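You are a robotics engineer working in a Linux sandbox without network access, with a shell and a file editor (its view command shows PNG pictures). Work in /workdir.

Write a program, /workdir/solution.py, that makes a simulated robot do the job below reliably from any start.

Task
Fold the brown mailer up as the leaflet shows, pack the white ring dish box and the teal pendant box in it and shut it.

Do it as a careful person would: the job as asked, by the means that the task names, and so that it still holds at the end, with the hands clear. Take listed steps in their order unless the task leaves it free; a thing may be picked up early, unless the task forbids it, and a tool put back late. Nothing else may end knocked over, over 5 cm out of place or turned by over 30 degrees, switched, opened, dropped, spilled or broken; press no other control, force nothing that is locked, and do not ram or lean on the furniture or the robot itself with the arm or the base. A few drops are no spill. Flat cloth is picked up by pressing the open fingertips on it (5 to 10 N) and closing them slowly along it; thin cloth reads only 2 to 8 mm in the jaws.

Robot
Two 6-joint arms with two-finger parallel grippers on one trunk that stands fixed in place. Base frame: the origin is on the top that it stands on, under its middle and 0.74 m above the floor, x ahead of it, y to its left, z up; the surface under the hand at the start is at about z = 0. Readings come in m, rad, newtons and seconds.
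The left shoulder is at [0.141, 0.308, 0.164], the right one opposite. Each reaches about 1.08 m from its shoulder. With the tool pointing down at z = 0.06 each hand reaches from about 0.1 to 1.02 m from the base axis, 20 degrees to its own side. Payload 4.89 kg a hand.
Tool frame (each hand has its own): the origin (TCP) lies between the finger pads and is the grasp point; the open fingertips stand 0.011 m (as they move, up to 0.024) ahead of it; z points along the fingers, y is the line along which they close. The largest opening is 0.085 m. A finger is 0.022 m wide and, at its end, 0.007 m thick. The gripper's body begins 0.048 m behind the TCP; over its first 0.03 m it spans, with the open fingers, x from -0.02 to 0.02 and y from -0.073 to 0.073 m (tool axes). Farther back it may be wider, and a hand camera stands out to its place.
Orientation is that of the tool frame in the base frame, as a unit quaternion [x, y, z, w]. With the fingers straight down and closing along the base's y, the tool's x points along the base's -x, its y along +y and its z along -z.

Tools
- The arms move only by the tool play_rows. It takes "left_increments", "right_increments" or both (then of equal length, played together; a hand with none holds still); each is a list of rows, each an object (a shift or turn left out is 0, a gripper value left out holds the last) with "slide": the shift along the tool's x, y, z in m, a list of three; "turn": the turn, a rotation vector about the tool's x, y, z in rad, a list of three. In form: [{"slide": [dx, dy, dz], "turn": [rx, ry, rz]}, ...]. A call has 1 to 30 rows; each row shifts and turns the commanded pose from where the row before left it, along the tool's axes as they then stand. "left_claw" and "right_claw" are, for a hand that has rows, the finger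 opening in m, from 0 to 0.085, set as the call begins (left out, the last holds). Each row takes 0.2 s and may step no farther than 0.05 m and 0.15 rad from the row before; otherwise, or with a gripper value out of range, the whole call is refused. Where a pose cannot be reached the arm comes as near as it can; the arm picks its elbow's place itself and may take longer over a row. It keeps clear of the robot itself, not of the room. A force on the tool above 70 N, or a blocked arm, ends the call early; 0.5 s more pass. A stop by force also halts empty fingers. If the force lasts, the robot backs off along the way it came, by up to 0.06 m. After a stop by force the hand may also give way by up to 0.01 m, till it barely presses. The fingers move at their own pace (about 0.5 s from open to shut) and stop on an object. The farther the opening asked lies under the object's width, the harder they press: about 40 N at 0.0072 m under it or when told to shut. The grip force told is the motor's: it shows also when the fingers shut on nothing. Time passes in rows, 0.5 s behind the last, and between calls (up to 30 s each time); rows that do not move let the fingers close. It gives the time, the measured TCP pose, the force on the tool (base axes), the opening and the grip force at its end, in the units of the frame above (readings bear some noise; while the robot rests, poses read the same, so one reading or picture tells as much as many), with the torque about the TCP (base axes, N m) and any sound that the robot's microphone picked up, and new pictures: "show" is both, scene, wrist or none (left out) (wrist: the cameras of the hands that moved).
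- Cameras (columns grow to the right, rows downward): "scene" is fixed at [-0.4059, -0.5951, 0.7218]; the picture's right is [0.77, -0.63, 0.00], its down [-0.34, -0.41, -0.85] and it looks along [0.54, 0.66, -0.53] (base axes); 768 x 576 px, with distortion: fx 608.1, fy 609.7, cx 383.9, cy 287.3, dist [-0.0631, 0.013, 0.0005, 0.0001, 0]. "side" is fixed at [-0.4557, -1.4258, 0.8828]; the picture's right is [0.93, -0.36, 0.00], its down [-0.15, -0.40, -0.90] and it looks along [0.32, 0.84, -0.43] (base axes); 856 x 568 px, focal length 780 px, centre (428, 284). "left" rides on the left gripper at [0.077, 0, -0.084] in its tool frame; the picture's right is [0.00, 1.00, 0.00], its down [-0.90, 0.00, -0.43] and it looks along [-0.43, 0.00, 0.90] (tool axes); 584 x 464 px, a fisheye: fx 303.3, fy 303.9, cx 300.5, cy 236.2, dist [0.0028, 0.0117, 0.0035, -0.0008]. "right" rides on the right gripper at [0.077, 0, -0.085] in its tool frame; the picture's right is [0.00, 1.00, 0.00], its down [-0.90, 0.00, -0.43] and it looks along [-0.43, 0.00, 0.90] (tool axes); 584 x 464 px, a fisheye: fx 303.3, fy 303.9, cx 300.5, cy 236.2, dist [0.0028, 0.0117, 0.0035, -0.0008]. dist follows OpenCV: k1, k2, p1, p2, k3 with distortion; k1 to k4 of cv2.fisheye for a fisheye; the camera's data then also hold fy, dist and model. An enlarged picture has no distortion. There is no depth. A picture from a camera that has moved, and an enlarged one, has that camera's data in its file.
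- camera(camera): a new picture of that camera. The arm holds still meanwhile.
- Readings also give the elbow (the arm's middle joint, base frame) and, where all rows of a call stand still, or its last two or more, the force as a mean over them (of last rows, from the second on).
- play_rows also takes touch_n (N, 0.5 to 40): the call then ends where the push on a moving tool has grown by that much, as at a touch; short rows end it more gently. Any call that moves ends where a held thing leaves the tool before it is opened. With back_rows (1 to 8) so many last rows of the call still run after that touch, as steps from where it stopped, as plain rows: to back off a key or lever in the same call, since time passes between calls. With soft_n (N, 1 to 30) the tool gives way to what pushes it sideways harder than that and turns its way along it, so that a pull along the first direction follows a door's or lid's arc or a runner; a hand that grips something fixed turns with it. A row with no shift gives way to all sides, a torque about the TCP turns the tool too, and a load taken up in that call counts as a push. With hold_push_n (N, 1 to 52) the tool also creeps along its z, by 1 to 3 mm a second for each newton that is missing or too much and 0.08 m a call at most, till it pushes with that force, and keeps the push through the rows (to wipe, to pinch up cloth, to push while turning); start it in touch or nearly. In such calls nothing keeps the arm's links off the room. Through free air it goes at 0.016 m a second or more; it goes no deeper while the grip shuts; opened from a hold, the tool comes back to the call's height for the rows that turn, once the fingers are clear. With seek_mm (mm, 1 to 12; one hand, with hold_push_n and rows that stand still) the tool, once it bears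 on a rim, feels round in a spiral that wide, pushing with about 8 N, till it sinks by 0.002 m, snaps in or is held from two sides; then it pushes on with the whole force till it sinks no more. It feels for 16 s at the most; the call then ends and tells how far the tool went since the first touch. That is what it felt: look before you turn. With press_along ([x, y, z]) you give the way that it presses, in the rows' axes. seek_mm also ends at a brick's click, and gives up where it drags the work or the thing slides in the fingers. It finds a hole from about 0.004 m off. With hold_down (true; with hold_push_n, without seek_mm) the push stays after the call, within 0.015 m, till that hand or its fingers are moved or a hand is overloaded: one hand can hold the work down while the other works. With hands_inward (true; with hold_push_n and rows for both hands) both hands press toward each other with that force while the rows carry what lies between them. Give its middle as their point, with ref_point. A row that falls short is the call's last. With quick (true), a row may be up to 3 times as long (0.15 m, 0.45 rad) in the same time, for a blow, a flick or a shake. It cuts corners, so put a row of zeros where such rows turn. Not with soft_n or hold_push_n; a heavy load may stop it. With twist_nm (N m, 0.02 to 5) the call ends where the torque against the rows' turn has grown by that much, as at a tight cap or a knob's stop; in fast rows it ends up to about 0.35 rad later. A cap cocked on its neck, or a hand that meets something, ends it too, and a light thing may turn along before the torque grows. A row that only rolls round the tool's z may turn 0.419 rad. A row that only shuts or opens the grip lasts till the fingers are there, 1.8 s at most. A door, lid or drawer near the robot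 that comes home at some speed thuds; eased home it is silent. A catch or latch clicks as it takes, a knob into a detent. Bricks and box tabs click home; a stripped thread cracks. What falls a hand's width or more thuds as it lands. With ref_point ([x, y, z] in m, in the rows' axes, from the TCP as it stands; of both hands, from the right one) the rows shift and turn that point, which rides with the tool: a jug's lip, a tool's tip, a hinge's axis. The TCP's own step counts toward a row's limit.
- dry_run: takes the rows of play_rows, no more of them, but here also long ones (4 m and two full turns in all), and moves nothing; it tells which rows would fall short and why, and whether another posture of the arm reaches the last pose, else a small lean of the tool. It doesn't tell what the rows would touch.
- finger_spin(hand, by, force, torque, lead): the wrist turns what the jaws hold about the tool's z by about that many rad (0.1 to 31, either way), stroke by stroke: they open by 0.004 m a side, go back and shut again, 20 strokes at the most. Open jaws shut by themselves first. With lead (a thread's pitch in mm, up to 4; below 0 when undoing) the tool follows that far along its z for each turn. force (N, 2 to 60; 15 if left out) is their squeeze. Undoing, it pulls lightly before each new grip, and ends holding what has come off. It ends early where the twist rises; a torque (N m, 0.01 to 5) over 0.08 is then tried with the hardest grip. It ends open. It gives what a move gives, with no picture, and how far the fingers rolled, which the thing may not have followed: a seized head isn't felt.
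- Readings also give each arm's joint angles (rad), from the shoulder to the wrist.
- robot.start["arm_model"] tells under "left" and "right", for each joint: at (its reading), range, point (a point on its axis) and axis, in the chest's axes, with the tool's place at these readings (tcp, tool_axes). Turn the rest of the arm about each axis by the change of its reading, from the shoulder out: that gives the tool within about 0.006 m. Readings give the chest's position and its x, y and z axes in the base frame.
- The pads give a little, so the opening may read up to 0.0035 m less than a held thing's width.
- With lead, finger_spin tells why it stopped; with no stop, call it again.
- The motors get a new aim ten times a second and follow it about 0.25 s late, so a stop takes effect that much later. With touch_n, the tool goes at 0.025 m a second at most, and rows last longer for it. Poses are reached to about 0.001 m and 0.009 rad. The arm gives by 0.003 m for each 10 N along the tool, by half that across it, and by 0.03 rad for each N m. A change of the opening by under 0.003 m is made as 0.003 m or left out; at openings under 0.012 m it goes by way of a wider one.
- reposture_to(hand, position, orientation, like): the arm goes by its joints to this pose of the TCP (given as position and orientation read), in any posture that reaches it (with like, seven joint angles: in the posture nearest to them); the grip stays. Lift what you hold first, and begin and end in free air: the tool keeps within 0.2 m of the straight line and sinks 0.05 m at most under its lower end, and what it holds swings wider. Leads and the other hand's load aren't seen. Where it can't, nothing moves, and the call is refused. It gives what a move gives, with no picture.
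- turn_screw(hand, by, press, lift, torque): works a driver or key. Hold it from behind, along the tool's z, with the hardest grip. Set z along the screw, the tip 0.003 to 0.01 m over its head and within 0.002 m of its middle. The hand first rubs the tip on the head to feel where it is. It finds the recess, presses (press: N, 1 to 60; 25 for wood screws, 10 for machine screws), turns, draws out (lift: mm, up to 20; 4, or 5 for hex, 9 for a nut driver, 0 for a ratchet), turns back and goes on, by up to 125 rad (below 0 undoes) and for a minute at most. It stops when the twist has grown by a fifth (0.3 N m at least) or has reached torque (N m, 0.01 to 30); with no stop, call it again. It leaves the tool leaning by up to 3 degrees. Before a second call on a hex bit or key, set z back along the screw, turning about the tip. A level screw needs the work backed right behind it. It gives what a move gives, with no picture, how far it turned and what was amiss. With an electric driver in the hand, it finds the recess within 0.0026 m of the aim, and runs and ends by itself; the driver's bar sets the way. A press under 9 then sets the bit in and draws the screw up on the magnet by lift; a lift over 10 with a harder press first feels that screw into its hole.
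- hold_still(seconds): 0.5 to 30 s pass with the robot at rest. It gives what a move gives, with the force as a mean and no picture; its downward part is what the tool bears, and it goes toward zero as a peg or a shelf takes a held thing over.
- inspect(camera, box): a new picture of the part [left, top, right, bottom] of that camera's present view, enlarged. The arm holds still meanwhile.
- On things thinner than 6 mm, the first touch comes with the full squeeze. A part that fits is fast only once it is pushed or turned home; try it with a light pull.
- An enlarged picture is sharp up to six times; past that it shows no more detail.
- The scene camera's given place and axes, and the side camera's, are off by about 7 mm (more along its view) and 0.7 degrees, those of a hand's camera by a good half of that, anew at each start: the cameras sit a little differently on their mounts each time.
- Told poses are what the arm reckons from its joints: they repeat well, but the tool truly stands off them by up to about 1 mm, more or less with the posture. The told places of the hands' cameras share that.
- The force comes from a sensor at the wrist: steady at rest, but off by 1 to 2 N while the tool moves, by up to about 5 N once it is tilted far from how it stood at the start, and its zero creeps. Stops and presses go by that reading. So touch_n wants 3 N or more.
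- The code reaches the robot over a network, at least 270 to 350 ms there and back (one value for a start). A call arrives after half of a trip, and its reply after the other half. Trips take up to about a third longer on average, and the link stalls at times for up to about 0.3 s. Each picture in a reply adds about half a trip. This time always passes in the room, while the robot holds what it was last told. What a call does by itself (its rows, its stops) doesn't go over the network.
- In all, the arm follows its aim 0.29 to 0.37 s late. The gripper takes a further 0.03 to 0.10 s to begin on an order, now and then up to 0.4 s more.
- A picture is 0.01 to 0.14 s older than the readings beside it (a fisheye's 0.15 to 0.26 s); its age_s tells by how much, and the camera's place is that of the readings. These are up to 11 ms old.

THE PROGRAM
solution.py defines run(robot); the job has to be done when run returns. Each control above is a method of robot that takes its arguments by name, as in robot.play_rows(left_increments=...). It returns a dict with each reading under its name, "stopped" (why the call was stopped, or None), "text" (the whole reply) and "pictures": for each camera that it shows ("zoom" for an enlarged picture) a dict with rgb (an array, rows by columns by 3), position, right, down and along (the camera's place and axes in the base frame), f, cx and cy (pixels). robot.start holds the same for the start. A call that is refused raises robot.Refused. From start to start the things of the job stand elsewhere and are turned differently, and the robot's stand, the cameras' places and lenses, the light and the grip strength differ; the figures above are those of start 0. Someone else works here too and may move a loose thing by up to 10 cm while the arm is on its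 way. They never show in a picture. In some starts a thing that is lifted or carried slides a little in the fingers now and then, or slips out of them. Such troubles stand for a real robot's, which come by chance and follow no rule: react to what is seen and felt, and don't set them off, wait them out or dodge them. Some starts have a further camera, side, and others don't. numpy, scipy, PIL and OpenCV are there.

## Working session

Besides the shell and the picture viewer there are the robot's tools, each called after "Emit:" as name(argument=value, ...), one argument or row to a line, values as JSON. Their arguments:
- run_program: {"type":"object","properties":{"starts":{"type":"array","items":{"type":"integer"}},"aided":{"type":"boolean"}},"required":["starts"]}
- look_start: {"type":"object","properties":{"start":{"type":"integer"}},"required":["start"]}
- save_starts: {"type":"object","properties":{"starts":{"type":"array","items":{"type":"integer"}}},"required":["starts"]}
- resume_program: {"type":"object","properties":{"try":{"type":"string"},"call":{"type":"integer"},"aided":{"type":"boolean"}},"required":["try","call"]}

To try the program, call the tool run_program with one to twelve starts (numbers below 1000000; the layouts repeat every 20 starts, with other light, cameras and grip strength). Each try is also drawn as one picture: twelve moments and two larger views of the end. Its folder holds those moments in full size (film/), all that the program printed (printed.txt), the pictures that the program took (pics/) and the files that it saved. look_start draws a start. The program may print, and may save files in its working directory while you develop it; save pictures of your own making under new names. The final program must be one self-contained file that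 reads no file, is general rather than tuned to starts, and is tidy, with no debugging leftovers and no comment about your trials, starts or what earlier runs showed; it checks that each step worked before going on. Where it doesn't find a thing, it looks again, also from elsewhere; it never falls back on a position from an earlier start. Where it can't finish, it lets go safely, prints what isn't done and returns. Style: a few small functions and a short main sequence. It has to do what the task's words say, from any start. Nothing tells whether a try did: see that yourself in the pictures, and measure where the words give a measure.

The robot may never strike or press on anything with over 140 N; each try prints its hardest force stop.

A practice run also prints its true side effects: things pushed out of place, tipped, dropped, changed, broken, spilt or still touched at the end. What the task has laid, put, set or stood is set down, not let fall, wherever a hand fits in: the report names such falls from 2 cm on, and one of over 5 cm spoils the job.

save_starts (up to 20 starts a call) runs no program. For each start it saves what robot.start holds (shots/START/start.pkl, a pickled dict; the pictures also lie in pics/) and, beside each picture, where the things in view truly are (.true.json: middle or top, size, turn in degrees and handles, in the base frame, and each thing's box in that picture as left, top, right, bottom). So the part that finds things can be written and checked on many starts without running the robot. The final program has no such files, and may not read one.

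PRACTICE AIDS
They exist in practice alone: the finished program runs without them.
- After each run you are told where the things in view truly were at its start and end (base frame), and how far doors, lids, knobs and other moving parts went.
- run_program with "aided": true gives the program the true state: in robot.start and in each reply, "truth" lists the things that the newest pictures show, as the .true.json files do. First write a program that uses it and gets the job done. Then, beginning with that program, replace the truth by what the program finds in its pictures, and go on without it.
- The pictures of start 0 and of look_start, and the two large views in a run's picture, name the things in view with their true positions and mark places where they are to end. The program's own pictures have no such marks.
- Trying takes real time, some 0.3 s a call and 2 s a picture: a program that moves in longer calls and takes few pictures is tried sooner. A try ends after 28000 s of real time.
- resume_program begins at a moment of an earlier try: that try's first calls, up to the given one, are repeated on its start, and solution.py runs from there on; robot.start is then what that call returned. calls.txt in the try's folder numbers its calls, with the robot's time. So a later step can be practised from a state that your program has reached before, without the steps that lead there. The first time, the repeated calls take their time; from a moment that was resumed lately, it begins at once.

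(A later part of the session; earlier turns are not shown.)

Emit:
run_program(
  starts=[100,107,110,116,104,118,119,112,109,102],
  aided=true,
)

```text
start 100: the program ran to its end; ended at 645 s after 251 calls; force stops 0; side effects: none; picture: runs/050_start100/film.png
truly, at the start (base frame, m): brown mailer middle [0.001, 0.211, 0.002], turned -82.0 degrees; white ring dish box middle [0.228, -0.122, 0.01], turned 6.0 degrees; brown mailer inside top [0.005, 0.211, 0.003], turned -82.0 degrees; teal pendant box middle [0.301, -0.309, 0.009], turned -127.0 degrees; mailer leaflet middle [0.381, 0.18, 0.133], turned -90.0 degrees; brown mailer right lid wing middle [0.179, 0.135, 0.002], turned to 0.0 degrees (shut 90.0, open 0.0); brown mailer tuck flap middle [0.242, 0.245, 0.002], turned to -0.0 degrees (shut 90.0, open 0.0); brown mailer left lid wing middle [0.151, 0.333, 0.002], turned to 0.0 degrees (shut 90.0, open 0.0)
truly, at the end (base frame, m): brown mailer middle [0.215, 0.001, 0.002], turned -93.0 degrees; white ring dish box middle [0.436, -0.244, 0.01], turned 90.0 degrees; brown mailer inside top [0.219, 0.001, 0.003], turned -93.0 degrees; teal pendant box middle [0.34, -0.365, 0.009], turned -90.0 degrees; brown mailer tuck flap middle [0.265, -0.001, 0.192], turned to 17.4 degrees (shut 90.0, open 0.0); brown mailer right lid wing middle [0.244, -0.073, 0.115], turned to 101.2 degrees (shut 90.0, open 0.0); brown mailer left lid wing middle [0.253, 0.071, 0.115], turned to 103.4 degrees (shut 90.0, open 0.0); brown mailer lid middle [0.271, -0.002, 0.114], turned to -1.4 degrees (shut 90.0, open 0.0); brown mailer right wall top middle [0.211, -0.084, 0.064], turned to 88.5 degrees (shut 90.0, open 0.0); mailer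 leaflet middle [0.381, 0.18, 0.133], turned -90.0 degrees; brown mailer left wall top middle [0.22, 0.086, 0.063], turned to 92.5 degrees (shut 90.0, open 0.0); brown mailer right inner wall middle [0.211, -0.08, 0.033], turned to 90.8 degrees (shut 90.0, open 0.0); brown mailer right outer wall middle [0.21, -0.087, 0.033], turned to 89.5 degrees (shut 90.0, open 0.0); brown mailer right back ear middle [0.24, -0.085, 0.031], turned to 89.5 degrees (shut 90.0, open 0.0); brown mailer right front ear middle [0.181, -0.082, 0.031], turned to 89.5 degrees (shut 90.0, open 0.0); brown mailer left back ear middle [0.25, 0.085, 0.031], turned to 89.5 degrees (shut 90.0, open 0.0)
truly, parts that move: brown mailer right lid wing turns from 90 (shut) to 0 (open) degrees: 0 at the start, 0 to 172 on the way, 101.2 at the end; brown mailer tuck flap turns from 90 (shut) to 0 (open) degrees: -0 at the start, -9.2 to 83.9 on the way, 17.4 at the end; brown mailer left lid wing turns from 90 (shut) to 0 (open) degrees: 0 at the start, 0 to 172 on the way, 103.4 at the end; brown mailer lid turns from 90 (shut) to 0 (open) degrees: -0 at the start, -7 to 7 on the way, -1.4 at the end; brown mailer right back ear turns from 90 (shut) to 0 (open) degrees: 0 at the start, -18.1 to 156 on the way, 89.5 at the end; brown mailer back wall turns from 90 (shut) to 0 (open) degrees: -0 at the start, -0.1 to 144.2 on the way, 89.3 at the end; brown mailer right outer wall turns from 90 (shut) to 0 (open) degrees: -0 at the start, -0 to 90.4 on the way, 89.5 at the end; brown mailer right wall top turns from 90 (shut) to 0 (open) degrees: 0 at the start, 0 to 99.4 on the way, 88.5 at the end
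Stopped: Failed('a wing does not stay in'). Not done: fold_w; pack_b; shut_m.

start 107: the program ran to its end; ended at 743 s after 283 calls; force stops 0; side effects: none; picture: runs/050_start107/film.png
truly, at the start (base frame, m): brown mailer middle [0.147, -0.157, 0.002], turned 90.0 degrees; white ring dish box middle [0.065, 0.104, 0.012], turned -21.0 degrees; brown mailer inside top [0.143, -0.157, 0.003], turned 90.0 degrees; teal pendant box middle [0.217, 0.274, 0.009], turned 43.0 degrees
truly, at the end (base frame, m): brown mailer middle [0.225, 0.004, 0.002], turned -92.0 degrees; white ring dish box middle [0.221, 0.005, 0.013], turned -91.0 degrees; brown mailer inside top [0.229, 0.004, 0.003], turned -92.0 degrees; teal pendant box middle [0.223, 0.005, 0.032], turned 88.0 degrees; brown mailer right wall top middle [0.222, -0.081, 0.064], turned to 89.4 degrees (shut 90.0, open 0.0); brown mailer left wall top middle [0.228, 0.089, 0.064], turned to 89.9 degrees (shut 90.0, open 0.0); brown mailer lid middle [0.225, 0.004, 0.061], turned to 91.5 degrees (shut 90.0, open 0.0); brown mailer right lid wing middle [0.224, -0.069, 0.039], turned to 100.5 degrees (shut 90.0, open 0.0); brown mailer right inner wall middle [0.222, -0.078, 0.033], turned to 90.0 degrees (shut 90.0, open 0.0); brown mailer right outer wall middle [0.222, -0.085, 0.033], turned to 89.6 degrees (shut 90.0, open 0.0); brown mailer right front ear middle [0.192, -0.08, 0.031], turned to 89.5 degrees (shut 90.0, open 0.0); brown mailer right back ear middle [0.251, -0.083, 0.031], turned to 89.5 degrees (shut 90.0, open 0.0); brown mailer left lid wing middle [0.229, 0.076, 0.039], turned to 101.1 degrees (shut 90.0, open 0.0); brown mailer left back ear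 middle [0.257, 0.088, 0.031], turned to 89.5 degrees (shut 90.0, open 0.0); brown mailer left outer wall middle [0.228, 0.092, 0.033], turned to 89.6 degrees (shut 90.0, open 0.0); brown mailer left inner wall middle [0.228, 0.085, 0.033], turned to 89.5 degrees (shut 90.0, open 0.0)
truly, parts that move: brown mailer right inner wall turns from 90 (shut) to 0 (open) degrees: 0 at the start, 0 to 109.6 on the way, 90 at the end; brown mailer right front ear turns from 90 (shut) to 0 (open) degrees: -0 at the start, -10.9 to 156.7 on the way, 89.5 at the end; brown mailer right wall top turns from 90 (shut) to 0 (open) degrees: -0 at the start, -0 to 92.4 on the way, 89.4 at the end; brown mailer right outer wall turns from 90 (shut) to 0 (open) degrees: -0 at the start, -16 to 90.4 on the way, 89.6 at the end; brown mailer right back ear turns from 90 (shut) to 0 (open) degrees: 0 at the start, -18.5 to 152.7 on the way, 89.5 at the end; brown mailer right lid wing turns from 90 (shut) to 0 (open) degrees: 0 at the start, 0 to 172 on the way, 100.5 at the end; brown mailer front wall turns from 90 (shut) to 0 (open) degrees: -0 at the start, -0 to 139.6 on the way, 89.3 at the end; brown mailer left front ear turns from 90 (shut) to 0 (open) degrees: -0 at the start, -6.7 to 157.3 on the way, 89.5 at the end

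start 110: the program ran to its end; ended at 771 s after 301 calls; force stops 0; side effects: none; picture: runs/050_start110/film.png
truly, at the start (base frame, m): brown mailer middle [0.255, -0.167, 0.002], turned 125.0 degrees; white ring dish box middle [0.219, 0.303, 0.01], turned -162.0 degrees; brown mailer inside top [0.252, -0.169, 0.003], turned 125.0 degrees; teal pendant box middle [0.053, 0.253, 0.009], turned -48.0 degrees; brown mailer left front ear middle [0.384, -0.209, 0.002], turned to -0.0 degrees (shut 90.0, open 0.0); brown mailer left inner wall middle [0.361, -0.321, 0.002], turned to 0.0 degrees (shut 90.0, open 0.0); brown mailer left wall top middle [0.342, -0.293, 0.002], turned to 0.0 degrees (shut 90.0, open 0.0); brown mailer left outer wall middle [0.323, -0.265, 0.002], turned to -0.0 degrees (shut 90.0, open 0.0)
truly, at the end (base frame, m): brown mailer middle [0.224, 0.003, 0.002], turned -91.0 degrees; white ring dish box middle [0.221, 0.004, 0.013], turned -91.0 degrees; brown mailer inside top [0.228, 0.003, 0.003], turned -91.0 degrees; teal pendant box middle [0.221, 0.003, 0.032], turned -91.0 degrees; brown mailer right wall top middle [0.222, -0.082, 0.064], turned to 88.9 degrees (shut 90.0, open 0.0); brown mailer left wall top middle [0.226, 0.088, 0.064], turned to 88.6 degrees (shut 90.0, open 0.0); brown mailer lid middle [0.224, 0.003, 0.061], turned to 91.5 degrees (shut 90.0, open 0.0); brown mailer right lid wing middle [0.223, -0.069, 0.039], turned to 101.0 degrees (shut 90.0, open 0.0); brown mailer right inner wall middle [0.222, -0.078, 0.033], turned to 90.5 degrees (shut 90.0, open 0.0); brown mailer right outer wall middle [0.222, -0.085, 0.033], turned to 89.6 degrees (shut 90.0, open 0.0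); brown mailer right front ear middle [0.192, -0.081, 0.031], turned to 89.5 degrees (shut 90.0, open 0.0); brown mailer right back ear middle [0.251, -0.082, 0.031], turned to 89.5 degrees (shut 90.0, open 0.0); brown mailer left lid wing middle [0.227, 0.076, 0.039], turned to 100.6 degrees (shut 90.0, open 0.0); brown mailer left back ear middle [0.254, 0.088, 0.031], turned to 89.5 degrees (shut 90.0, open 0.0); brown mailer left outer wall middle [0.226, 0.092, 0.033], turned to 89.6 degrees (shut 90.0, open 0.0); brown mailer left inner wall middle [0.225, 0.085, 0.033], turned to 90.7 degrees (shut 90.0, open 0.0)
truly, parts that move: brown mailer left front ear turns from 90 (shut) to 0 (open) degrees: -0 at the start, -7.7 to 158.4 on the way, 89.5 at the end; brown mailer left inner wall turns from 90 (shut) to 0 (open) degrees: 0 at the start, -0.3 to 109.5 on the way, 90.7 at the end; brown mailer left wall top turns from 90 (shut) to 0 (open) degrees: 0 at the start, 0 to 99.3 on the way, 88.6 at the end; brown mailer left outer wall turns from 90 (shut) to 0 (open) degrees: -0 at the start, -0.1 to 90.4 on the way, 89.6 at the end; brown mailer right front ear turns from 90 (shut) to 0 (open) degrees: -0 at the start, -7.7 to 156.6 on the way, 89.5 at the end; brown mailer right inner wall turns from 90 (shut) to 0 (open) degrees: 0 at the start, 0 to 109 on the way, 90.5 at the end; brown mailer right wall top turns from 90 (shut) to 0 (open) degrees: 0 at the start, 0 to 93.4 on the way, 88.9 at the end; brown mailer right outer wall turns from 90 (shut) to 0 (open) degrees: -0 at the start, -15.7 to 90.4 on the way, 89.6 at the end

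start 116: the program ran to its end; ended at 756 s after 296 calls; force stops 0; side effects: none; picture: runs/050_start116/film.png
truly, at the start (base frame, m): brown mailer middle [0.116, 0.208, 0.002], turned -75.0 degrees; white ring dish box middle [0.358, -0.023, 0.01], turned 103.0 degrees; brown mailer inside top [0.12, 0.209, 0.003], turned -75.0 degrees; teal pendant box middle [0.153, -0.145, 0.009], turned -168.0 degrees; mailer leaflet middle [0.507, 0.288, 0.133], turned -86.0 degrees; brown mailer right lid wing middle [0.302, 0.155, 0.002], turned to 0.0 degrees (shut 90.0, open 0.0); brown mailer tuck flap middle [0.352, 0.271, 0.002], turned to -0.0 degrees (shut 90.0, open 0.0); brown mailer right back ear middle [0.224, 0.125, 0.002], turned to 0.0 degrees (shut 90.0, open 0.0); brown mailer left lid wing middle [0.25, 0.347, 0.002], turned to 0.0 degrees (shut 90.0, open 0.0); brown mailer lid middle [0.276, 0.251, 0.002], turned to -0.0 degrees (shut 90.0, open 0.0); brown mailer right inner wall middle [0.165, 0.026, 0.002], turned to 0.0 degrees (shut 90.0, open 0.0); brown mailer right wall top middle [0.157, 0.059, 0.002], turned to 0.0 degrees (shut 90.0, open 0.0); brown mailer back wall middle [0.197, 0.229, 0.002], turned to -0.0 degrees (shut 90.0, open 0.0); brown mailer right outer wall middle [0.148, 0.092, 0.002], turned to -0.0 degrees (shut 90.0, open 0.0); brown mailer left back ear middle [0.167, 0.333, 0.002], turned to 0.0 degrees (shut 90.0, open 0.0)
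truly, at the end (base frame, m): brown mailer middle [0.225, -0.004, 0.002], turned -86.0 degrees; white ring dish box middle [0.223, -0.004, 0.013], turned -86.0 degrees; brown mailer inside top [0.229, -0.004, 0.003], turned -86.0 degrees; teal pendant box middle [0.226, -0.005, 0.032], turned -176.0 degrees; brown mailer left wall top middle [0.219, 0.081, 0.064], turned to 89.8 degrees (shut 90.0, open 0.0); brown mailer right wall top middle [0.231, -0.09, 0.063], turned to 91.6 degrees (shut 90.0, open 0.0); brown mailer lid middle [0.225, -0.004, 0.061], turned to 91.5 degrees (shut 90.0, open 0.0); brown mailer left lid wing middle [0.221, 0.068, 0.039], turned to 100.5 degrees (shut 90.0, open 0.0); brown mailer left inner wall middle [0.219, 0.077, 0.033], turned to 89.5 degrees (shut 90.0, open 0.0); brown mailer left outer wall middle [0.219, 0.084, 0.033], turned to 89.6 degrees (shut 90.0, open 0.0); brown mailer left front ear middle [0.189, 0.078, 0.031], turned to 89.4 degrees (shut 90.0, open 0.0); brown mailer left back ear middle [0.248, 0.082, 0.031], turned to 89.5 degrees (shut 90.0, open 0.0); brown mailer right lid wing middle [0.231, -0.077, 0.039], turned to 101.0 degrees (shut 90.0, open 0.0); brown mailer right back ear middle [0.259, -0.087, 0.031], turned to 89.5 degrees (shut 90.0, open 0.0); brown mailer right outer wall middle [0.231, -0.093, 0.033], turned to 89.6 degrees (shut 90.0, open 0.0); brown mailer right inner wall middle [0.23, -0.086, 0.033], turned to 87.8 degrees (shut 90.0, open 0.0)
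truly, parts that move: brown mailer right lid wing turns from 90 (shut) to 0 (open) degrees: 0 at the start, 0 to 172 on the way, 101 at the end; brown mailer tuck flap turns from 90 (shut) to 0 (open) degrees: -0 at the start, -8.6 to 108.5 on the way, 88.1 at the end; brown mailer right back ear turns from 90 (shut) to 0 (open) degrees: 0 at the start, -13.2 to 158.5 on the way, 89.5 at the end; brown mailer left lid wing turns from 90 (shut) to 0 (open) degrees: 0 at the start, 0 to 172 on the way, 100.5 at the end; brown mailer lid turns from 90 (shut) to 0 (open) degrees: -0 at the start, -9.3 to 91.5 on the way, 91.5 at the end; brown mailer right inner wall turns from 90 (shut) to 0 (open) degrees: 0 at the start, -0.1 to 110.6 on the way, 87.8 at the end; brown mailer right wall top turns from 90 (shut) to 0 (open) degrees: 0 at the start, 0 to 99.2 on the way, 91.6 at the end; brown mailer back wall turns from 90 (shut) to 0 (open) degrees: -0 at the start, -0.1 to 142.5 on the way, 91 at the end

start 104: the program ran to its end; ended at 593 s after 229 calls; force stops 1, the hardest at 70 N; side effects: none; picture: runs/050_start104/film.png
truly, at the start (base frame, m): brown mailer middle [0.044, 0.194, 0.002], turned -98.0 degrees; white ring dish box middle [0.184, -0.086, 0.01], turned -138.0 degrees; brown mailer inside top [0.048, 0.194, 0.003], turned -98.0 degrees; teal pendant box middle [0.152, -0.259, 0.009], turned 124.0 degrees; mailer leaflet middle [0.467, 0.12, 0.133], turned -79.0 degrees; brown mailer tuck flap middle [0.285, 0.161, 0.002], turned to -0.0 degrees (shut 90.0, open 0.0); brown mailer right lid wing middle [0.194, 0.073, 0.002], turned to 0.0 degrees (shut 90.0, open 0.0); brown mailer lid middle [0.208, 0.172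, 0.002], turned to -0.0 degrees (shut 90.0, open 0.0); brown mailer left lid wing middle [0.221, 0.271, 0.002], turned to 0.0 degrees (shut 90.0, open 0.0); brown mailer right back ear middle [0.11, 0.076, 0.002], turned to 0.0 degrees (shut 90.0, open 0.0); brown mailer back wall middle [0.127, 0.183, 0.002], turned to -0.0 degrees (shut 90.0, open 0.0); brown mailer left back ear middle [0.139, 0.29, 0.002], turned to 0.0 degrees (shut 90.0, open 0.0); brown mailer left inner wall middle [0.069, 0.38, 0.002], turned to 0.0 degrees (shut 90.0, open 0.0); brown mailer left wall top middle [0.064, 0.347, 0.002], turned to 0.0 degrees (shut 90.0, open 0.0)
truly, at the end (base frame, m): brown mailer middle [0.214, 0.116, 0.002], turned -90.0 degrees; white ring dish box middle [-0.032, -0.16, 0.01], turned -90.0 degrees; brown mailer inside top [0.218, 0.116, 0.003], turned -90.0 degrees; teal pendant box middle [0.365, -0.351, 0.009], turned 180.0 degrees; brown mailer tuck flap middle [0.266, 0.116, 0.192], turned to 13.9 degrees (shut 90.0, open 0.0); brown mailer left lid wing middle [0.27, 0.215, 0.115], turned to 1.2 degrees (shut 90.0, open 0.0); brown mailer right lid wing middle [0.269, 0.016, 0.115], turned to 0.7 degrees (shut 90.0, open 0.0); brown mailer lid middle [0.27, 0.116, 0.114], turned to -1.3 degrees (shut 90.0, open 0.0); brown mailer right wall top middle [0.213, 0.031, 0.064], turned to 83.6 degrees (shut 90.0, open 0.0); brown mailer left wall top middle [0.215, 0.201, 0.063], turned to 91.9 degrees (shut 90.0, open 0.0); brown mailer right inner wall middle [0.213, 0.035, 0.034], turned to 95.7 degrees (shut 90.0, open 0.0); brown mailer left inner wall middle [0.215, 0.197, 0.033], turned to 87.4 degrees (shut 90.0, open 0.0); brown mailer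 left outer wall middle [0.215, 0.205, 0.033], turned to 89.5 degrees (shut 90.0, open 0.0); brown mailer right outer wall middle [0.213, 0.028, 0.033], turned to 89.6 degrees (shut 90.0, open 0.0); brown mailer left front ear middle [0.185, 0.201, 0.032], turned to 89.4 degrees (shut 90.0, open 0.0); brown mailer right front ear middle [0.183, 0.031, 0.032], turned to 89.4 degrees (shut 90.0, open 0.0)
truly, parts that move: brown mailer tuck flap turns from 90 (shut) to 0 (open) degrees: -0 at the start, -8.9 to 83.3 on the way, 13.9 at the end; brown mailer right lid wing turns from 90 (shut) to 0 (open) degrees: 0 at the start, 0 to 1.1 on the way, 0.7 at the end; brown mailer lid turns from 90 (shut) to 0 (open) degrees: -0 at the start, -1.3 to 7 on the way, -1.3 at the end; brown mailer left lid wing turns from 90 (shut) to 0 (open) degrees: 0 at the start, 0 to 1.3 on the way, 1.2 at the end; brown mailer right back ear turns from 90 (shut) to 0 (open) degrees: 0 at the start, -18.3 to 154.9 on the way, 89.5 at the end; brown mailer back wall turns from 90 (shut) to 0 (open) degrees: -0 at the start, -0 to 144.3 on the way, 88.9 at the end; brown mailer left back ear turns from 90 (shut) to 0 (open) degrees: 0 at the start, -18.3 to 153.6 on the way, 89.5 at the end; brown mailer left inner wall turns from 90 (shut) to 0 (open) degrees: 0 at the start, 0 to 110 on the way, 87.4 at the end
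Stopped: Failed('stopped in row 1 (right hand): the force on the tool passed its limit at. Not done: fold_s; fold_w; pack_b; shut_m.

start 118: the program ran to its end; ended at 815 s after 317 calls; force stops 0; side effects: none; picture: runs/050_start118/film.png
truly, at the start (base frame, m): brown mailer middle [0.039, 0.185, 0.002], turned -73.0 degrees; white ring dish box middle [0.287, -0.287, 0.01], turned -153.0 degrees; brown mailer inside top [0.043, 0.186, 0.003], turned -73.0 degrees; teal pendant box middle [0.277, -0.028, 0.009], turned -46.0 degrees; mailer leaflet middle [0.502, 0.249, 0.133], turned -77.0 degrees; brown mailer tuck flap middle [0.273, 0.256, 0.002], turned to -0.0 degrees (shut 90.0, open 0.0); brown mailer left lid wing middle [0.169, 0.329, 0.002], turned to 0.0 degrees (shut 90.0, open 0.0); brown mailer lid middle [0.198, 0.233, 0.002], turned to -0.0 degrees (shut 90.0, open 0.0)
truly, at the end (base frame, m): brown mailer middle [0.222, -0.004, 0.002], turned -88.0 degrees; white ring dish box middle [0.219, -0.002, 0.013], turned 92.0 degrees; brown mailer inside top [0.226, -0.003, 0.003], turned -88.0 degrees; teal pendant box middle [0.22, -0.003, 0.032], turned 92.0 degrees; brown mailer left wall top middle [0.219, 0.082, 0.064], turned to 89.2 degrees (shut 90.0, open 0.0); brown mailer right wall top middle [0.225, -0.089, 0.064], turned to 90.6 degrees (shut 90.0, open 0.0); brown mailer lid middle [0.223, -0.004, 0.061], turned to 91.5 degrees (shut 90.0, open 0.0); brown mailer left lid wing middle [0.221, 0.069, 0.039], turned to 101.1 degrees (shut 90.0, open 0.0); brown mailer left inner wall middle [0.219, 0.078, 0.033], turned to 90.1 degrees (shut 90.0, open 0.0); brown mailer left outer wall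 middle [0.219, 0.085, 0.033], turned to 89.6 degrees (shut 90.0, open 0.0); brown mailer left front ear middle [0.189, 0.08, 0.031], turned to 89.5 degrees (shut 90.0, open 0.0); brown mailer left back ear middle [0.248, 0.083, 0.031], turned to 89.5 degrees (shut 90.0, open 0.0); brown mailer right lid wing middle [0.226, -0.076, 0.039], turned to 101.0 degrees (shut 90.0, open 0.0); brown mailer right back ear middle [0.254, -0.088, 0.031], turned to 89.5 degrees (shut 90.0, open 0.0); brown mailer right outer wall middle [0.225, -0.092, 0.033], turned to 89.6 degrees (shut 90.0, open 0.0); brown mailer right inner wall middle [0.225, -0.085, 0.033], turned to 88.8 degrees (shut 90.0, open 0.0)
truly, parts that move: brown mailer tuck flap turns from 90 (shut) to 0 (open) degrees: -0 at the start, -10.3 to 110.5 on the way, 88.1 at the end; brown mailer left lid wing turns from 90 (shut) to 0 (open) degrees: 0 at the start, 0 to 172 on the way, 101.1 at the end; brown mailer lid turns from 90 (shut) to 0 (open) degrees: -0 at the start, -8.3 to 91.5 on the way, 91.5 at the end; brown mailer right lid wing turns from 90 (shut) to 0 (open) degrees: 0 at the start, 0 to 172 on the way, 101 at the end; brown mailer right back ear turns from 90 (shut) to 0 (open) degrees: 0 at the start, -19.6 to 156.9 on the way, 89.5 at the end; brown mailer back wall turns from 90 (shut) to 0 (open) degrees: -0 at the start, -0.1 to 144.7 on the way, 91 at the end; brown mailer right outer wall turns from 90 (shut) to 0 (open) degrees: -0 at the start, -0.1 to 90.4 on the way, 89.6 at the end; brown mailer right wall top turns from 90 (shut) to 0 (open) degrees: 0 at the start, 0 to 99.4 on the way, 90.6 at the end

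start 119: the program ran to its end; ended at 771 s after 308 calls; force stops 0; side effects: none; picture: runs/050_start119/film.png
truly, at the start (base frame, m): brown mailer middle [0.109, 0.189, 0.002], turned -107.0 degrees; white ring dish box middle [0.34, -0.127, 0.01], turned -95.0 degrees; brown mailer inside top [0.113, 0.188, 0.003], turned -107.0 degrees; teal pendant box middle [0.284, -0.259, 0.009], turned 1.0 degrees; mailer leaflet middle [0.52, 0.223, 0.133], turned -77.0 degrees; brown mailer left lid wing middle [0.296, 0.236, 0.002], turned to 0.0 degrees (shut 90.0, open 0.0); brown mailer tuck flap middle [0.342, 0.118, 0.002], turned to -0.0 degrees (shut 90.0, open 0.0); brown mailer lid middle [0.267, 0.141, 0.002], turned to -0.0 degrees (shut 90.0, open 0.0); brown mailer left back ear middle [0.219, 0.269, 0.002], turned to 0.0 degrees (shut 90.0, open 0.0); brown mailer back wall middle [0.189, 0.165, 0.002], turned to -0.0 degrees (shut 90.0, open 0.0); brown mailer left inner wall middle [0.164, 0.369, 0.002], turned to 0.0 degrees (shut 90.0, open 0.0); brown mailer left wall top middle [0.154, 0.336, 0.002], turned to 0.0 degrees (shut 90.0, open 0.0); brown mailer left outer wall middle [0.144, 0.303, 0.002], turned to -0.0 degrees (shut 90.0, open 0.0); brown mailer right lid wing middle [0.239, 0.046, 0.002], turned to 0.0 degrees (shut 90.0, open 0.0)
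truly, at the end (base frame, m): brown mailer middle [0.223, -0.004, 0.002], turned -88.0 degrees; white ring dish box middle [0.22, -0.003, 0.013], turned -89.0 degrees; brown mailer inside top [0.227, -0.004, 0.003], turned -88.0 degrees; teal pendant box middle [0.221, -0.004, 0.032], turned 2.0 degrees; brown mailer left wall top middle [0.219, 0.081, 0.064], turned to 89.5 degrees (shut 90.0, open 0.0); brown mailer right wall top middle [0.226, -0.089, 0.064], turned to 89.9 degrees (shut 90.0, open 0.0); brown mailer lid middle [0.223, -0.004, 0.061], turned to 91.5 degrees (shut 90.0, open 0.0); brown mailer left lid wing middle [0.221, 0.069, 0.039], turned to 100.8 degrees (shut 90.0, open 0.0); brown mailer left inner wall middle [0.219, 0.077, 0.033], turned to 89.8 degrees (shut 90.0, open 0.0); brown mailer left outer wall middle [0.219, 0.084, 0.033], turned to 89.6 degrees (shut 90.0, open 0.0); brown mailer left back ear middle [0.248, 0.082, 0.031], turned to 89.5 degrees (shut 90.0, open 0.0); brown mailer right lid wing middle [0.227, -0.077, 0.039], turned to 100.8 degrees (shut 90.0, open 0.0); brown mailer right back ear middle [0.255, -0.088, 0.031], turned to 89.5 degrees (shut 90.0, open 0.0); brown mailer right outer wall middle [0.226, -0.092, 0.033], turned to 89.6 degrees (shut 90.0, open 0.0); brown mailer right inner wall middle [0.226, -0.085, 0.033], turned to 89.4 degrees (shut 90.0, open 0.0); brown mailer right front ear middle [0.196, -0.09, 0.031], turned to 89.5 degrees (shut 90.0, open 0.0)
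truly, parts that move: brown mailer left lid wing turns from 90 (shut) to 0 (open) degrees: 0 at the start, 0 to 172 on the way, 100.8 at the end; brown mailer tuck flap turns from 90 (shut) to 0 (open) degrees: -0 at the start, -10 to 107.1 on the way, 88.1 at the end; brown mailer lid turns from 90 (shut) to 0 (open) degrees: -0 at the start, -8.3 to 91.5 on the way, 91.5 at the end; brown mailer left back ear turns from 90 (shut) to 0 (open) degrees: 0 at the start, -18.8 to 153.2 on the way, 89.5 at the end; brown mailer back wall turns from 90 (shut) to 0 (open) degrees: -0 at the start, -0 to 144.4 on the way, 91 at the end; brown mailer left inner wall turns from 90 (shut) to 0 (open) degrees: 0 at the start, 0 to 109.4 on the way, 89.8 at the end; brown mailer left wall top turns from 90 (shut) to 0 (open) degrees: 0 at the start, 0 to 95 on the way, 89.5 at the end; brown mailer left outer wall turns from 90 (shut) to 0 (open) degrees: -0 at the start, -17 to 90.4 on the way, 89.6 at the end

start 112: the program ran to its end; ended at 749 s after 297 calls; force stops 2, the hardest at 70 N; side effects: none; picture: runs/050_start112/film.png
truly, at the start (base frame, m): brown mailer middle [0.055, 0.204, 0.002], turned -58.0 degrees; white ring dish box middle [0.253, -0.147, 0.01], turned 117.0 degrees; brown mailer inside top [0.058, 0.206, 0.003], turned -58.0 degrees; teal pendant box middle [0.017, -0.192, 0.009], turned -16.0 degrees; mailer leaflet middle [0.441, 0.072, 0.133], turned -86.0 degrees
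truly, at the end (base frame, m): brown mailer middle [0.223, -0.002, 0.002], turned -89.0 degrees; white ring dish box middle [0.221, -0.002, 0.013], turned -89.0 degrees; brown mailer inside top [0.227, -0.002, 0.003], turned -89.0 degrees; teal pendant box middle [0.222, -0.003, 0.032], turned -89.0 degrees; brown mailer left wall top middle [0.221, 0.083, 0.063], turned to 91.5 degrees (shut 90.0, open 0.0); brown mailer right wall top middle [0.224, -0.087, 0.063], turned to 92.5 degrees (shut 90.0, open 0.0); brown mailer lid middle [0.223, -0.002, 0.061], turned to 91.5 degrees (shut 90.0, open 0.0); brown mailer left lid wing middle [0.223, 0.071, 0.039], turned to 100.3 degrees (shut 90.0, open 0.0); brown mailer left outer wall middle [0.221, 0.086, 0.033], turned to 89.6 degrees (shut 90.0, open 0.0); brown mailer left inner wall middle [0.221, 0.079, 0.033], turned to 87.8 degrees (shut 90.0, open 0.0); brown mailer left front ear middle [0.191, 0.082, 0.031], turned to 89.6 degrees (shut 90.0, open 0.0); brown mailer left back ear middle [0.25, 0.083, 0.031], turned to 89.5 degrees (shut 90.0, open 0.0); brown mailer right lid wing middle [0.225, -0.075, 0.039], turned to 101.0 degrees (shut 90.0, open 0.0); brown mailer right back ear middle [0.253, -0.087, 0.031], turned to 89.5 degrees (shut 90.0, open 0.0); brown mailer right outer wall middle [0.224, -0.091, 0.033], turned to 89.6 degrees (shut 90.0, open 0.0); brown mailer right inner wall middle [0.224, -0.084, 0.033], turned to 86.8 degrees (shut 90.0, open 0.0)
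truly, parts that move: brown mailer right lid wing turns from 90 (shut) to 0 (open) degrees: 0 at the start, 0 to 172 on the way, 101 at the end; brown mailer right back ear turns from 90 (shut) to 0 (open) degrees: 0 at the start, -18.3 to 158.3 on the way, 89.5 at the end; brown mailer lid turns from 90 (shut) to 0 (open) degrees: -0 at the start, -8.5 to 91.5 on the way, 91.5 at the end; brown mailer right inner wall turns from 90 (shut) to 0 (open) degrees: 0 at the start, -0.1 to 107.7 on the way, 86.8 at the end; brown mailer right wall top turns from 90 (shut) to 0 (open) degrees: 0 at the start, 0 to 99.4 on the way, 92.5 at the end; brown mailer right outer wall turns from 90 (shut) to 0 (open) degrees: -0 at the start, -0 to 90.4 on the way, 89.6 at the end; brown mailer tuck flap turns from 90 (shut) to 0 (open) degrees: -0 at the start, -10 to 107.1 on the way, 88.1 at the end; brown mailer back wall turns from 90 (shut) to 0 (open) degrees: -0 at the start, -0 to 144.3 on the way, 91 at the end

start 109: the program ran to its end; ended at 799 s after 311 calls; force stops 0; side effects: none; picture: runs/050_start109/film.png
truly, at the start (base frame, m): brown mailer middle [0.072, 0.168, 0.002], turned -104.0 degrees; white ring dish box middle [0.44, -0.16, 0.01], turned 83.0 degrees; brown mailer inside top [0.076, 0.167, 0.003], turned -104.0 degrees; teal pendant box middle [0.201, -0.141, 0.009], turned -114.0 degrees; mailer leaflet middle [0.53, 0.244, 0.133], turned -82.0 degrees
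truly, at the end (base frame, m): brown mailer middle [0.226, -0.003, 0.002], turned -88.0 degrees; white ring dish box middle [0.223, -0.001, 0.013], turned 91.0 degrees; brown mailer inside top [0.23, -0.003, 0.003], turned -88.0 degrees; teal pendant box middle [0.225, -0.002, 0.032], turned -178.0 degrees; brown mailer left wall top middle [0.222, 0.082, 0.064], turned to 88.7 degrees (shut 90.0, open 0.0); brown mailer right wall top middle [0.229, -0.088, 0.064], turned to 88.9 degrees (shut 90.0, open 0.0); brown mailer lid middle [0.226, -0.003, 0.061], turned to 91.5 degrees (shut 90.0, open 0.0); brown mailer left lid wing middle [0.224, 0.07, 0.039], turned to 100.9 degrees (shut 90.0, open 0.0); brown mailer left inner wall middle [0.222, 0.079, 0.033], turned to 90.6 degrees (shut 90.0, open 0.0); brown mailer left outer wall middle [0.222, 0.086, 0.033], turned to 89.6 degrees (shut 90.0, open 0.0); brown mailer left front ear middle [0.193, 0.081, 0.031], turned to 89.4 degrees (shut 90.0, open 0.0); brown mailer left back ear middle [0.251, 0.083, 0.031], turned to 89.5 degrees (shut 90.0, open 0.0); brown mailer right lid wing middle [0.23, -0.075, 0.039], turned to 101.1 degrees (shut 90.0, open 0.0); brown mailer right back ear middle [0.258, -0.087, 0.031], turned to 89.5 degrees (shut 90.0, open 0.0); brown mailer right outer wall middle [0.229, -0.091, 0.033], turned to 89.6 degrees (shut 90.0, open 0.0); brown mailer right inner wall middle [0.229, -0.084, 0.033], turned to 90.4 degrees (shut 90.0, open 0.0)
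truly, parts that move: brown mailer tuck flap turns from 90 (shut) to 0 (open) degrees: -0 at the start, -9.1 to 108.9 on the way, 88.1 at the end; brown mailer lid turns from 90 (shut) to 0 (open) degrees: -0 at the start, -8.6 to 91.5 on the way, 91.5 at the end; brown mailer left lid wing turns from 90 (shut) to 0 (open) degrees: 0 at the start, 0 to 172 on the way, 100.9 at the end; brown mailer back wall turns from 90 (shut) to 0 (open) degrees: -0 at the start, -0.1 to 143 on the way, 91 at the end; brown mailer right lid wing turns from 90 (shut) to 0 (open) degrees: 0 at the start, 0 to 172 on the way, 101.1 at the end; brown mailer left back ear turns from 90 (shut) to 0 (open) degrees: 0 at the start, -14.3 to 152.2 on the way, 89.5 at the end; brown mailer right back ear turns from 90 (shut) to 0 (open) degrees: 0 at the start, -14.3 to 162 on the way, 89.5 at the end; brown mailer left outer wall turns from 90 (shut) to 0 (open) degrees: -0 at the start, -18.5 to 90.4 on the way, 89.6 at the end

start 102: the program ran to its end; ended at 706 s after 273 calls; force stops 0; side effects: none; picture: runs/050_start102/film.png
truly, at the start (base frame, m): brown mailer middle [0.085, 0.219, 0.002], turned -72.0 degrees; white ring dish box middle [0.385, -0.321, 0.01], turned 115.0 degrees; brown mailer inside top [0.089, 0.22, 0.003], turned -72.0 degrees; teal pendant box middle [0.137, -0.196, 0.009], turned 88.0 degrees; mailer leaflet middle [0.499, 0.065, 0.133], turned -82.0 degrees; brown mailer tuck flap middle [0.317, 0.293, 0.002], turned to -0.0 degrees (shut 90.0, open 0.0); brown mailer right lid wing middle [0.273, 0.174, 0.002], turned to 0.0 degrees (shut 90.0, open 0.0); brown mailer lid middle [0.243, 0.269, 0.002], turned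 to -0.0 degrees (shut 90.0, open 0.0); brown mailer left lid wing middle [0.213, 0.364, 0.002], turned to 0.0 degrees (shut 90.0, open 0.0); brown mailer back wall middle [0.165, 0.244, 0.002], turned to -0.0 degrees (shut 90.0, open 0.0); brown mailer right back ear middle [0.196, 0.141, 0.002], turned to 0.0 degrees (shut 90.0, open 0.0); brown mailer left back ear middle [0.131, 0.347, 0.002], turned to 0.0 degrees (shut 90.0, open 0.0)
truly, at the end (base frame, m): brown mailer middle [0.224, -0.003, 0.002], turned -88.0 degrees; white ring dish box middle [0.222, 0.0, 0.013], turned -88.0 degrees; brown mailer inside top [0.228, -0.003, 0.003], turned -88.0 degrees; teal pendant box middle [0.224, -0.002, 0.032], turned 92.0 degrees; brown mailer left wall top middle [0.22, 0.082, 0.064], turned to 90.7 degrees (shut 90.0, open 0.0); brown mailer right wall top middle [0.227, -0.088, 0.063], turned to 92.6 degrees (shut 90.0, open 0.0); brown mailer lid middle [0.224, -0.003, 0.061], turned to 91.5 degrees (shut 90.0, open 0.0); brown mailer left lid wing middle [0.222, 0.07, 0.039], turned to 100.5 degrees (shut 90.0, open 0.0); brown mailer left outer wall middle [0.22, 0.085, 0.033], turned to 89.6 degrees (shut 90.0, open 0.0); brown mailer left inner wall middle [0.221, 0.078, 0.033], turned to 88.6 degrees (shut 90.0, open 0.0); brown mailer left front ear middle [0.191, 0.081, 0.031], turned to 89.5 degrees (shut 90.0, open 0.0); brown mailer left back ear middle [0.249, 0.083, 0.031], turned to 89.5 degrees (shut 90.0, open 0.0); brown mailer right lid wing middle [0.228, -0.076, 0.039], turned to 101.0 degrees (shut 90.0, open 0.0); brown mailer right back ear middle [0.256, -0.087, 0.031], turned to 89.5 degrees (shut 90.0, open 0.0); brown mailer right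 outer wall middle [0.227, -0.092, 0.033], turned to 89.6 degrees (shut 90.0, open 0.0); brown mailer right inner wall middle [0.227, -0.084, 0.033], turned to 86.8 degrees (shut 90.0, open 0.0)
truly, parts that move: brown mailer tuck flap turns from 90 (shut) to 0 (open) degrees: -0 at the start, -7.5 to 108 on the way, 88.1 at the end; brown mailer right lid wing turns from 90 (shut) to 0 (open) degrees: 0 at the start, 0 to 172 on the way, 101 at the end; brown mailer lid turns from 90 (shut) to 0 (open) degrees: -0 at the start, -8.9 to 91.5 on the way, 91.5 at the end; brown mailer left lid wing turns from 90 (shut) to 0 (open) degrees: 0 at the start, 0 to 172 on the way, 100.5 at the end; brown mailer back wall turns from 90 (shut) to 0 (open) degrees: -0 at the start, -0 to 143.9 on the way, 91 at the end; brown mailer right back ear turns from 90 (shut) to 0 (open) degrees: 0 at the start, -17.4 to 159.3 on the way, 89.5 at the end; brown mailer left back ear turns from 90 (shut) to 0 (open) degrees: 0 at the start, -17.4 to 153.7 on the way, 89.5 at the end; brown mailer right outer wall turns from 90 (shut) to 0 (open) degrees: -0 at the start, -0 to 90.4 on the way, 89.6 at the end
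```

```bash
cd /workdir && tail -42 runs/050_start100/notes.txt | cut -c1-260; echo; tail -24 runs/050_start104/notes.txt | cut -c1-330; echo; grep -n -E "force on" runs/050_start112/notes.txt | cut -c1-300
```

```text
#214 hold_top:1239 t=547.4 l[1,-1,10]w9.6 R[1,-1,1]w85.2 
#215 hold_top:1240 t=549.5 l[0,3,16]w9.6 R[-2,-2,28]w85.6 
#216 release:1231 t=552.2 L[0,0,0]w30.4 r[-2,-2,29]w85.6 
#217 fold_wings:1251 t=553.9 L[1,0,0]w0.0 r[-2,-2,29]w85.6 
   match card 0.85
   LOOK fold_wings:1251 True [ 1.4 -1.  -0. ]
#219 fold_wing:1218 t=556.2 L[2,0,1]w0.0 r[-2,-2,29]w85.6 
#220 fold_wing:1219 t=561.0 L[3,2,4]w0.0 r[2,-13,20]w86.4 L=-3.9 M=(0.214,0.0,0.014,-93.0,8) llw=170.5
#221 fold_wing:1220 t=566.8 l[-1,2,0]w0.0 r[1,-4,29]w86.4 M=(0.214,0.001,0.007,-92.0,4)
#222 fold_wing:1221 t=569.0 L[1,1,1]w0.0 r[0,-2,29]w86.4 L=-1.4 M=(0.213,0.001,0.005,-92.0,2) llw=98.3
#223 fold_wing:1222 t=570.8 L[1,0,0]w0.0 r[1,-2,29]w86.4 M=(0.213,0.001,0.004,-92.0,2) T=17.7
   match card 0.84
   LOOK fold_wing:1222 True [ 1.4 -2.9  0.1] L:-1/-1 llw:6/98
#225 fold_wing:1218 t=573.2 L[1,1,1]w0.0 r[0,-2,29]w86.4 
#226 fold_wing:1219 t=577.9 L[-2,3,1]w0.0 r[1,-3,28]w86.4 L=-5.9 M=(0.213,0.001,0.006,-92.0,3) llw=172.0
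#227 fold_wing:1220 t=583.7 l[-1,1,0]w0.0 r[1,-3,28]w86.4 M=(0.214,0.001,0.006,-92.0,3)
#228 fold_wing:1221 t=586.0 L[1,0,1]w0.0 r[1,-2,28]w86.8 L=-1.4 M=(0.214,0.001,0.004,-92.0,2) llw=103.0
#229 fold_wing:1222 t=587.7 L[0,0,0]w0.0 r[1,-2,28]w86.8 
   LOOK fold_wing:1222 True [ 0.8 -2.4 -0.2] L:-0/-1 llw:4/103
#231 fold_wing:1218 t=590.2 L[1,0,1]w0.0 r[0,-2,28]w86.8 
#232 fold_wing:1219 t=594.9 L[-1,2,2]w0.0 r[1,-3,28]w86.8 L=-6.2 M=(0.214,0.001,0.005,-92.0,3) llw=172.0
#233 fold_wing:1220 t=600.7 l[-1,2,1]w0.0 r[1,-4,27]w86.8 M=(0.215,0.001,0.005,-93.0,3)
#234 fold_wing:1221 t=603.0 L[1,1,0]w0.0 r[1,-2,27]w86.8 L=-1.4 M=(0.215,0.001,0.003,-93.0,1) llw=103.5
#235 fold_wing:1222 t=604.7 L[1,0,1]w0.0 r[1,-2,27]w86.8 M=(0.214,0.001,0.003,-93.0,1)
#236 cam M=(0.214,0.001,0.003,-92.0,1)
   LOOK fold_wing:1222 True [ 1.3 -2.2 -0.7] L:-0/-1 llw:2/103
#237 fold_wing:1218 t=607.2 L[1,0,1]w0.0 r[1,-2,27]w86.8 
#238 fold_wing:1219 t=612.0 L[-2,2,1]w0.0 r[1,-4,26]w87.2 L=-6.3 M=(0.215,0.001,0.005,-93.0,2) llw=172.0
#239 fold_wing:1220 t=617.8 l[-1,1,1]w0.0 r[2,-3,26]w87.2 
#240 fold_wing:1221 t=620.0 L[1,0,0]w0.0 r[2,-2,26]w87.2 L=-1.4 M=(0.215,0.001,0.003,-93.0,1) llw=103.5
#241 fold_wing:1222 t=621.7 L[0,0,0]w0.0 r[2,-2,26]w87.2 
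   LOOK fold_wing:1222 True [ 1.2 -1.4 -0. ] L:-0/-1 llw:4/104
#243 fold_wing:1218 t=624.1 L[1,0,1]w0.0 r[1,-2,26]w87.2 
#244 fold_wing:1219 t=628.8 L[-2,3,1]w0.0 r[1,-4,25]w87.6 L=-7.0 M=(0.215,0.001,0.005,-93.0,2) llw=172.0
#245 fold_wing:1220 t=634.6 l[-1,2,0]w0.0 r[2,-3,25]w87.6 M=(0.216,0.001,0.005,-93.0,2)
#246 fold_wing:1221 t=636.9 L[1,0,0]w0.0 r[2,-2,25]w87.6 L=-1.4 M=(0.216,0.001,0.003,-93.0,1) llw=103.5
#247 fold_wing:1222 t=638.6 L[0,0,0]w0.0 r[2,-2,25]w87.6 
   LOOK fold_wing:1222 True [ 0.5 -1.7 -0.6] L:-0/-1 llw:6/104
FAILED Failed('a wing does not stay in') ['fold_wings:1252']
#249 let_go:1338 t=641.2 L[1,0,0]w30.0 r[1,-2,24]w87.6 M=(0.215,0.001,0.003,-93.0,1)
#250 let_go:1338 t=642.9 l[1,0,0]w30.0 R[0,-2,0]w85.2 M=(0.215,0.001,0.002,-93.0,0) stopped:stopped in row 5 (right hand): the held thing left the tool; the commanded pose is now the measured one
#251 let_go:1338 t=644.4 L[1,0,0]w30.0 R[1,-1,0]w85.2 

#207 raise_side:1117 t=541.0 l[0,-2,5]w9.6 R[-1,-1,0]w50.2 
#208 raise_side:1118 t=543.2 l[0,-1,7]w9.6 R[0,-5,4]w51.2 M=(0.214,0.116,0.002,-90.0,0)
#209 raise_side:1120 t=550.1 l[-3,0,10]w9.6 R[-1,0,0]w50.2 M=(0.214,0.116,0.002,-91.0,0)
#210 raise_side:1121 t=552.2 l[-3,-1,9]w9.6 R[-1,0,0]w50.2 
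#211 raise_side:1122 t=553.8 l[0,-1,8]w9.6 R[-1,0,0]w0.0 
   LOOK raise_side:1122 True [-0.4 -1.4  0.5]
#213 raise_side:1117 t=557.0 l[1,-2,5]w9.6 R[-1,0,0]w49.5 row=-0.0 rwt=7.7
#214 raise_side:1118 t=559.1 l[-3,-1,9]w9.6 R[-2,-4,6]w50.8 M=(0.214,0.116,0.002,-90.0,0)
#215 raise_side:1120 t=566.1 l[0,0,7]w9.6 R[-1,-2,1]w50.2 M=(0.214,0.117,0.002,-90.0,0) riw=9.8 rwt=22.4
#216 raise_side:1121 t=568.2 l[-1,0,8]w9.6 R[0,0,0]w49.5 M=(0.214,0.116,0.002,-91.0,0) riw=3.4 rwt=11.9
#217 raise_side:1122 t=569.7 l[0,-1,5]w9.6 R[-1,0,0]w0.0 
   LOOK raise_side:1122 True [-0.7 -0.9  0.5]
#219 roll_side:1141 t=572.7 l[-1,-2,8]w9.6 R[-1,-1,0]w39.9 row=38.8
#220 roll_side:1143 t=577.8 l[-1,0,7]w9.6 R[0,1,3]w39.9 M=(0.214,0.117,0.002,-90.0,0) riw=39.9 row=90.2 rwt=99.3
#221 roll_side:1144 t=579.1 l[-1,0,7]w9.6 R[-1,1,1]w31.7 riw=57.4
#222 seat_tabs:1150 t=580.8 l[-1,-4,7]w9.6 R[0,6,5]w25.7 M=(0.214,0.115,0.002,-90.0,0) riw=63.9 rwt=97.2
#223 seat_tabs:1151 t=582.5 l[-1,-3,6]w9.6 R[0,3,-5]w9.6 M=(0.214,0.115,0.004,-91.0,2) riw=109.9 rwt=70.2
#224 seat_tabs:1153 t=584.4 l[-1,-3,6]w9.6 R[-6,-4,28]w9.2 M=(0.214,0.116,0.002,-90.0,0) riw=99.4 rwt=81.0 heard:click, click
#225 seat_tabs:1154 t=585.5 l[0,-2,5]w9.6 R[-2,-3,29]w9.2 
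#226 seat_tabs:1154 t=586.6 l[-1,-2,7]w9.6 R[-2,-4,29]w9.2 
#227 seat_tabs:1154 t=587.9 l[0,0,0]w9.6 R[0,0,3]w9.2 riw=96.8 rwt=83.7 stopped:stopped in row 1 (right hand): the force on the tool passed its limit at 70 N (the readings are from after the
FAILED Failed('stopped in row 1 (right hand): the force on the tool passed its limit at 70 N (the readings are from after the stop); the commanded pose is now the measured one') ['fold_sides:1202', 'fold_side:1178', 'lock_side:1164', 'seat_tabs:1154', 'push:131', 'move:124', 'go:119']
#228 let_go:1338 t=590.5 L[-1,-1,0]w39.6 r[-1,0,1]w9.2 
#229 let_go:1338 t=593.2 l[-1,-1,0]w39.6 R[0,0,0]w39.3 

60:#64 lift_edge:904 t=155.6 L[0,-1,2]w50.5 r[3,-1,3]w0.0 M=(0.06,0.208,0.002,-58.0,0) stopped:stopped in row 1 (right hand): the force on the tool passed its limit at 70 N (the readings are from after the
171:#173 fold_sides:1198 t=466.3 L[-1,0,0]w34.7 r[0,0,0]w0.0 M=(0.215,-0.116,0.002,-90.0,0) stopped:stopped in row 6 (right hand): the force on the tool passed its limit at 70 N (the readings are from after the
```

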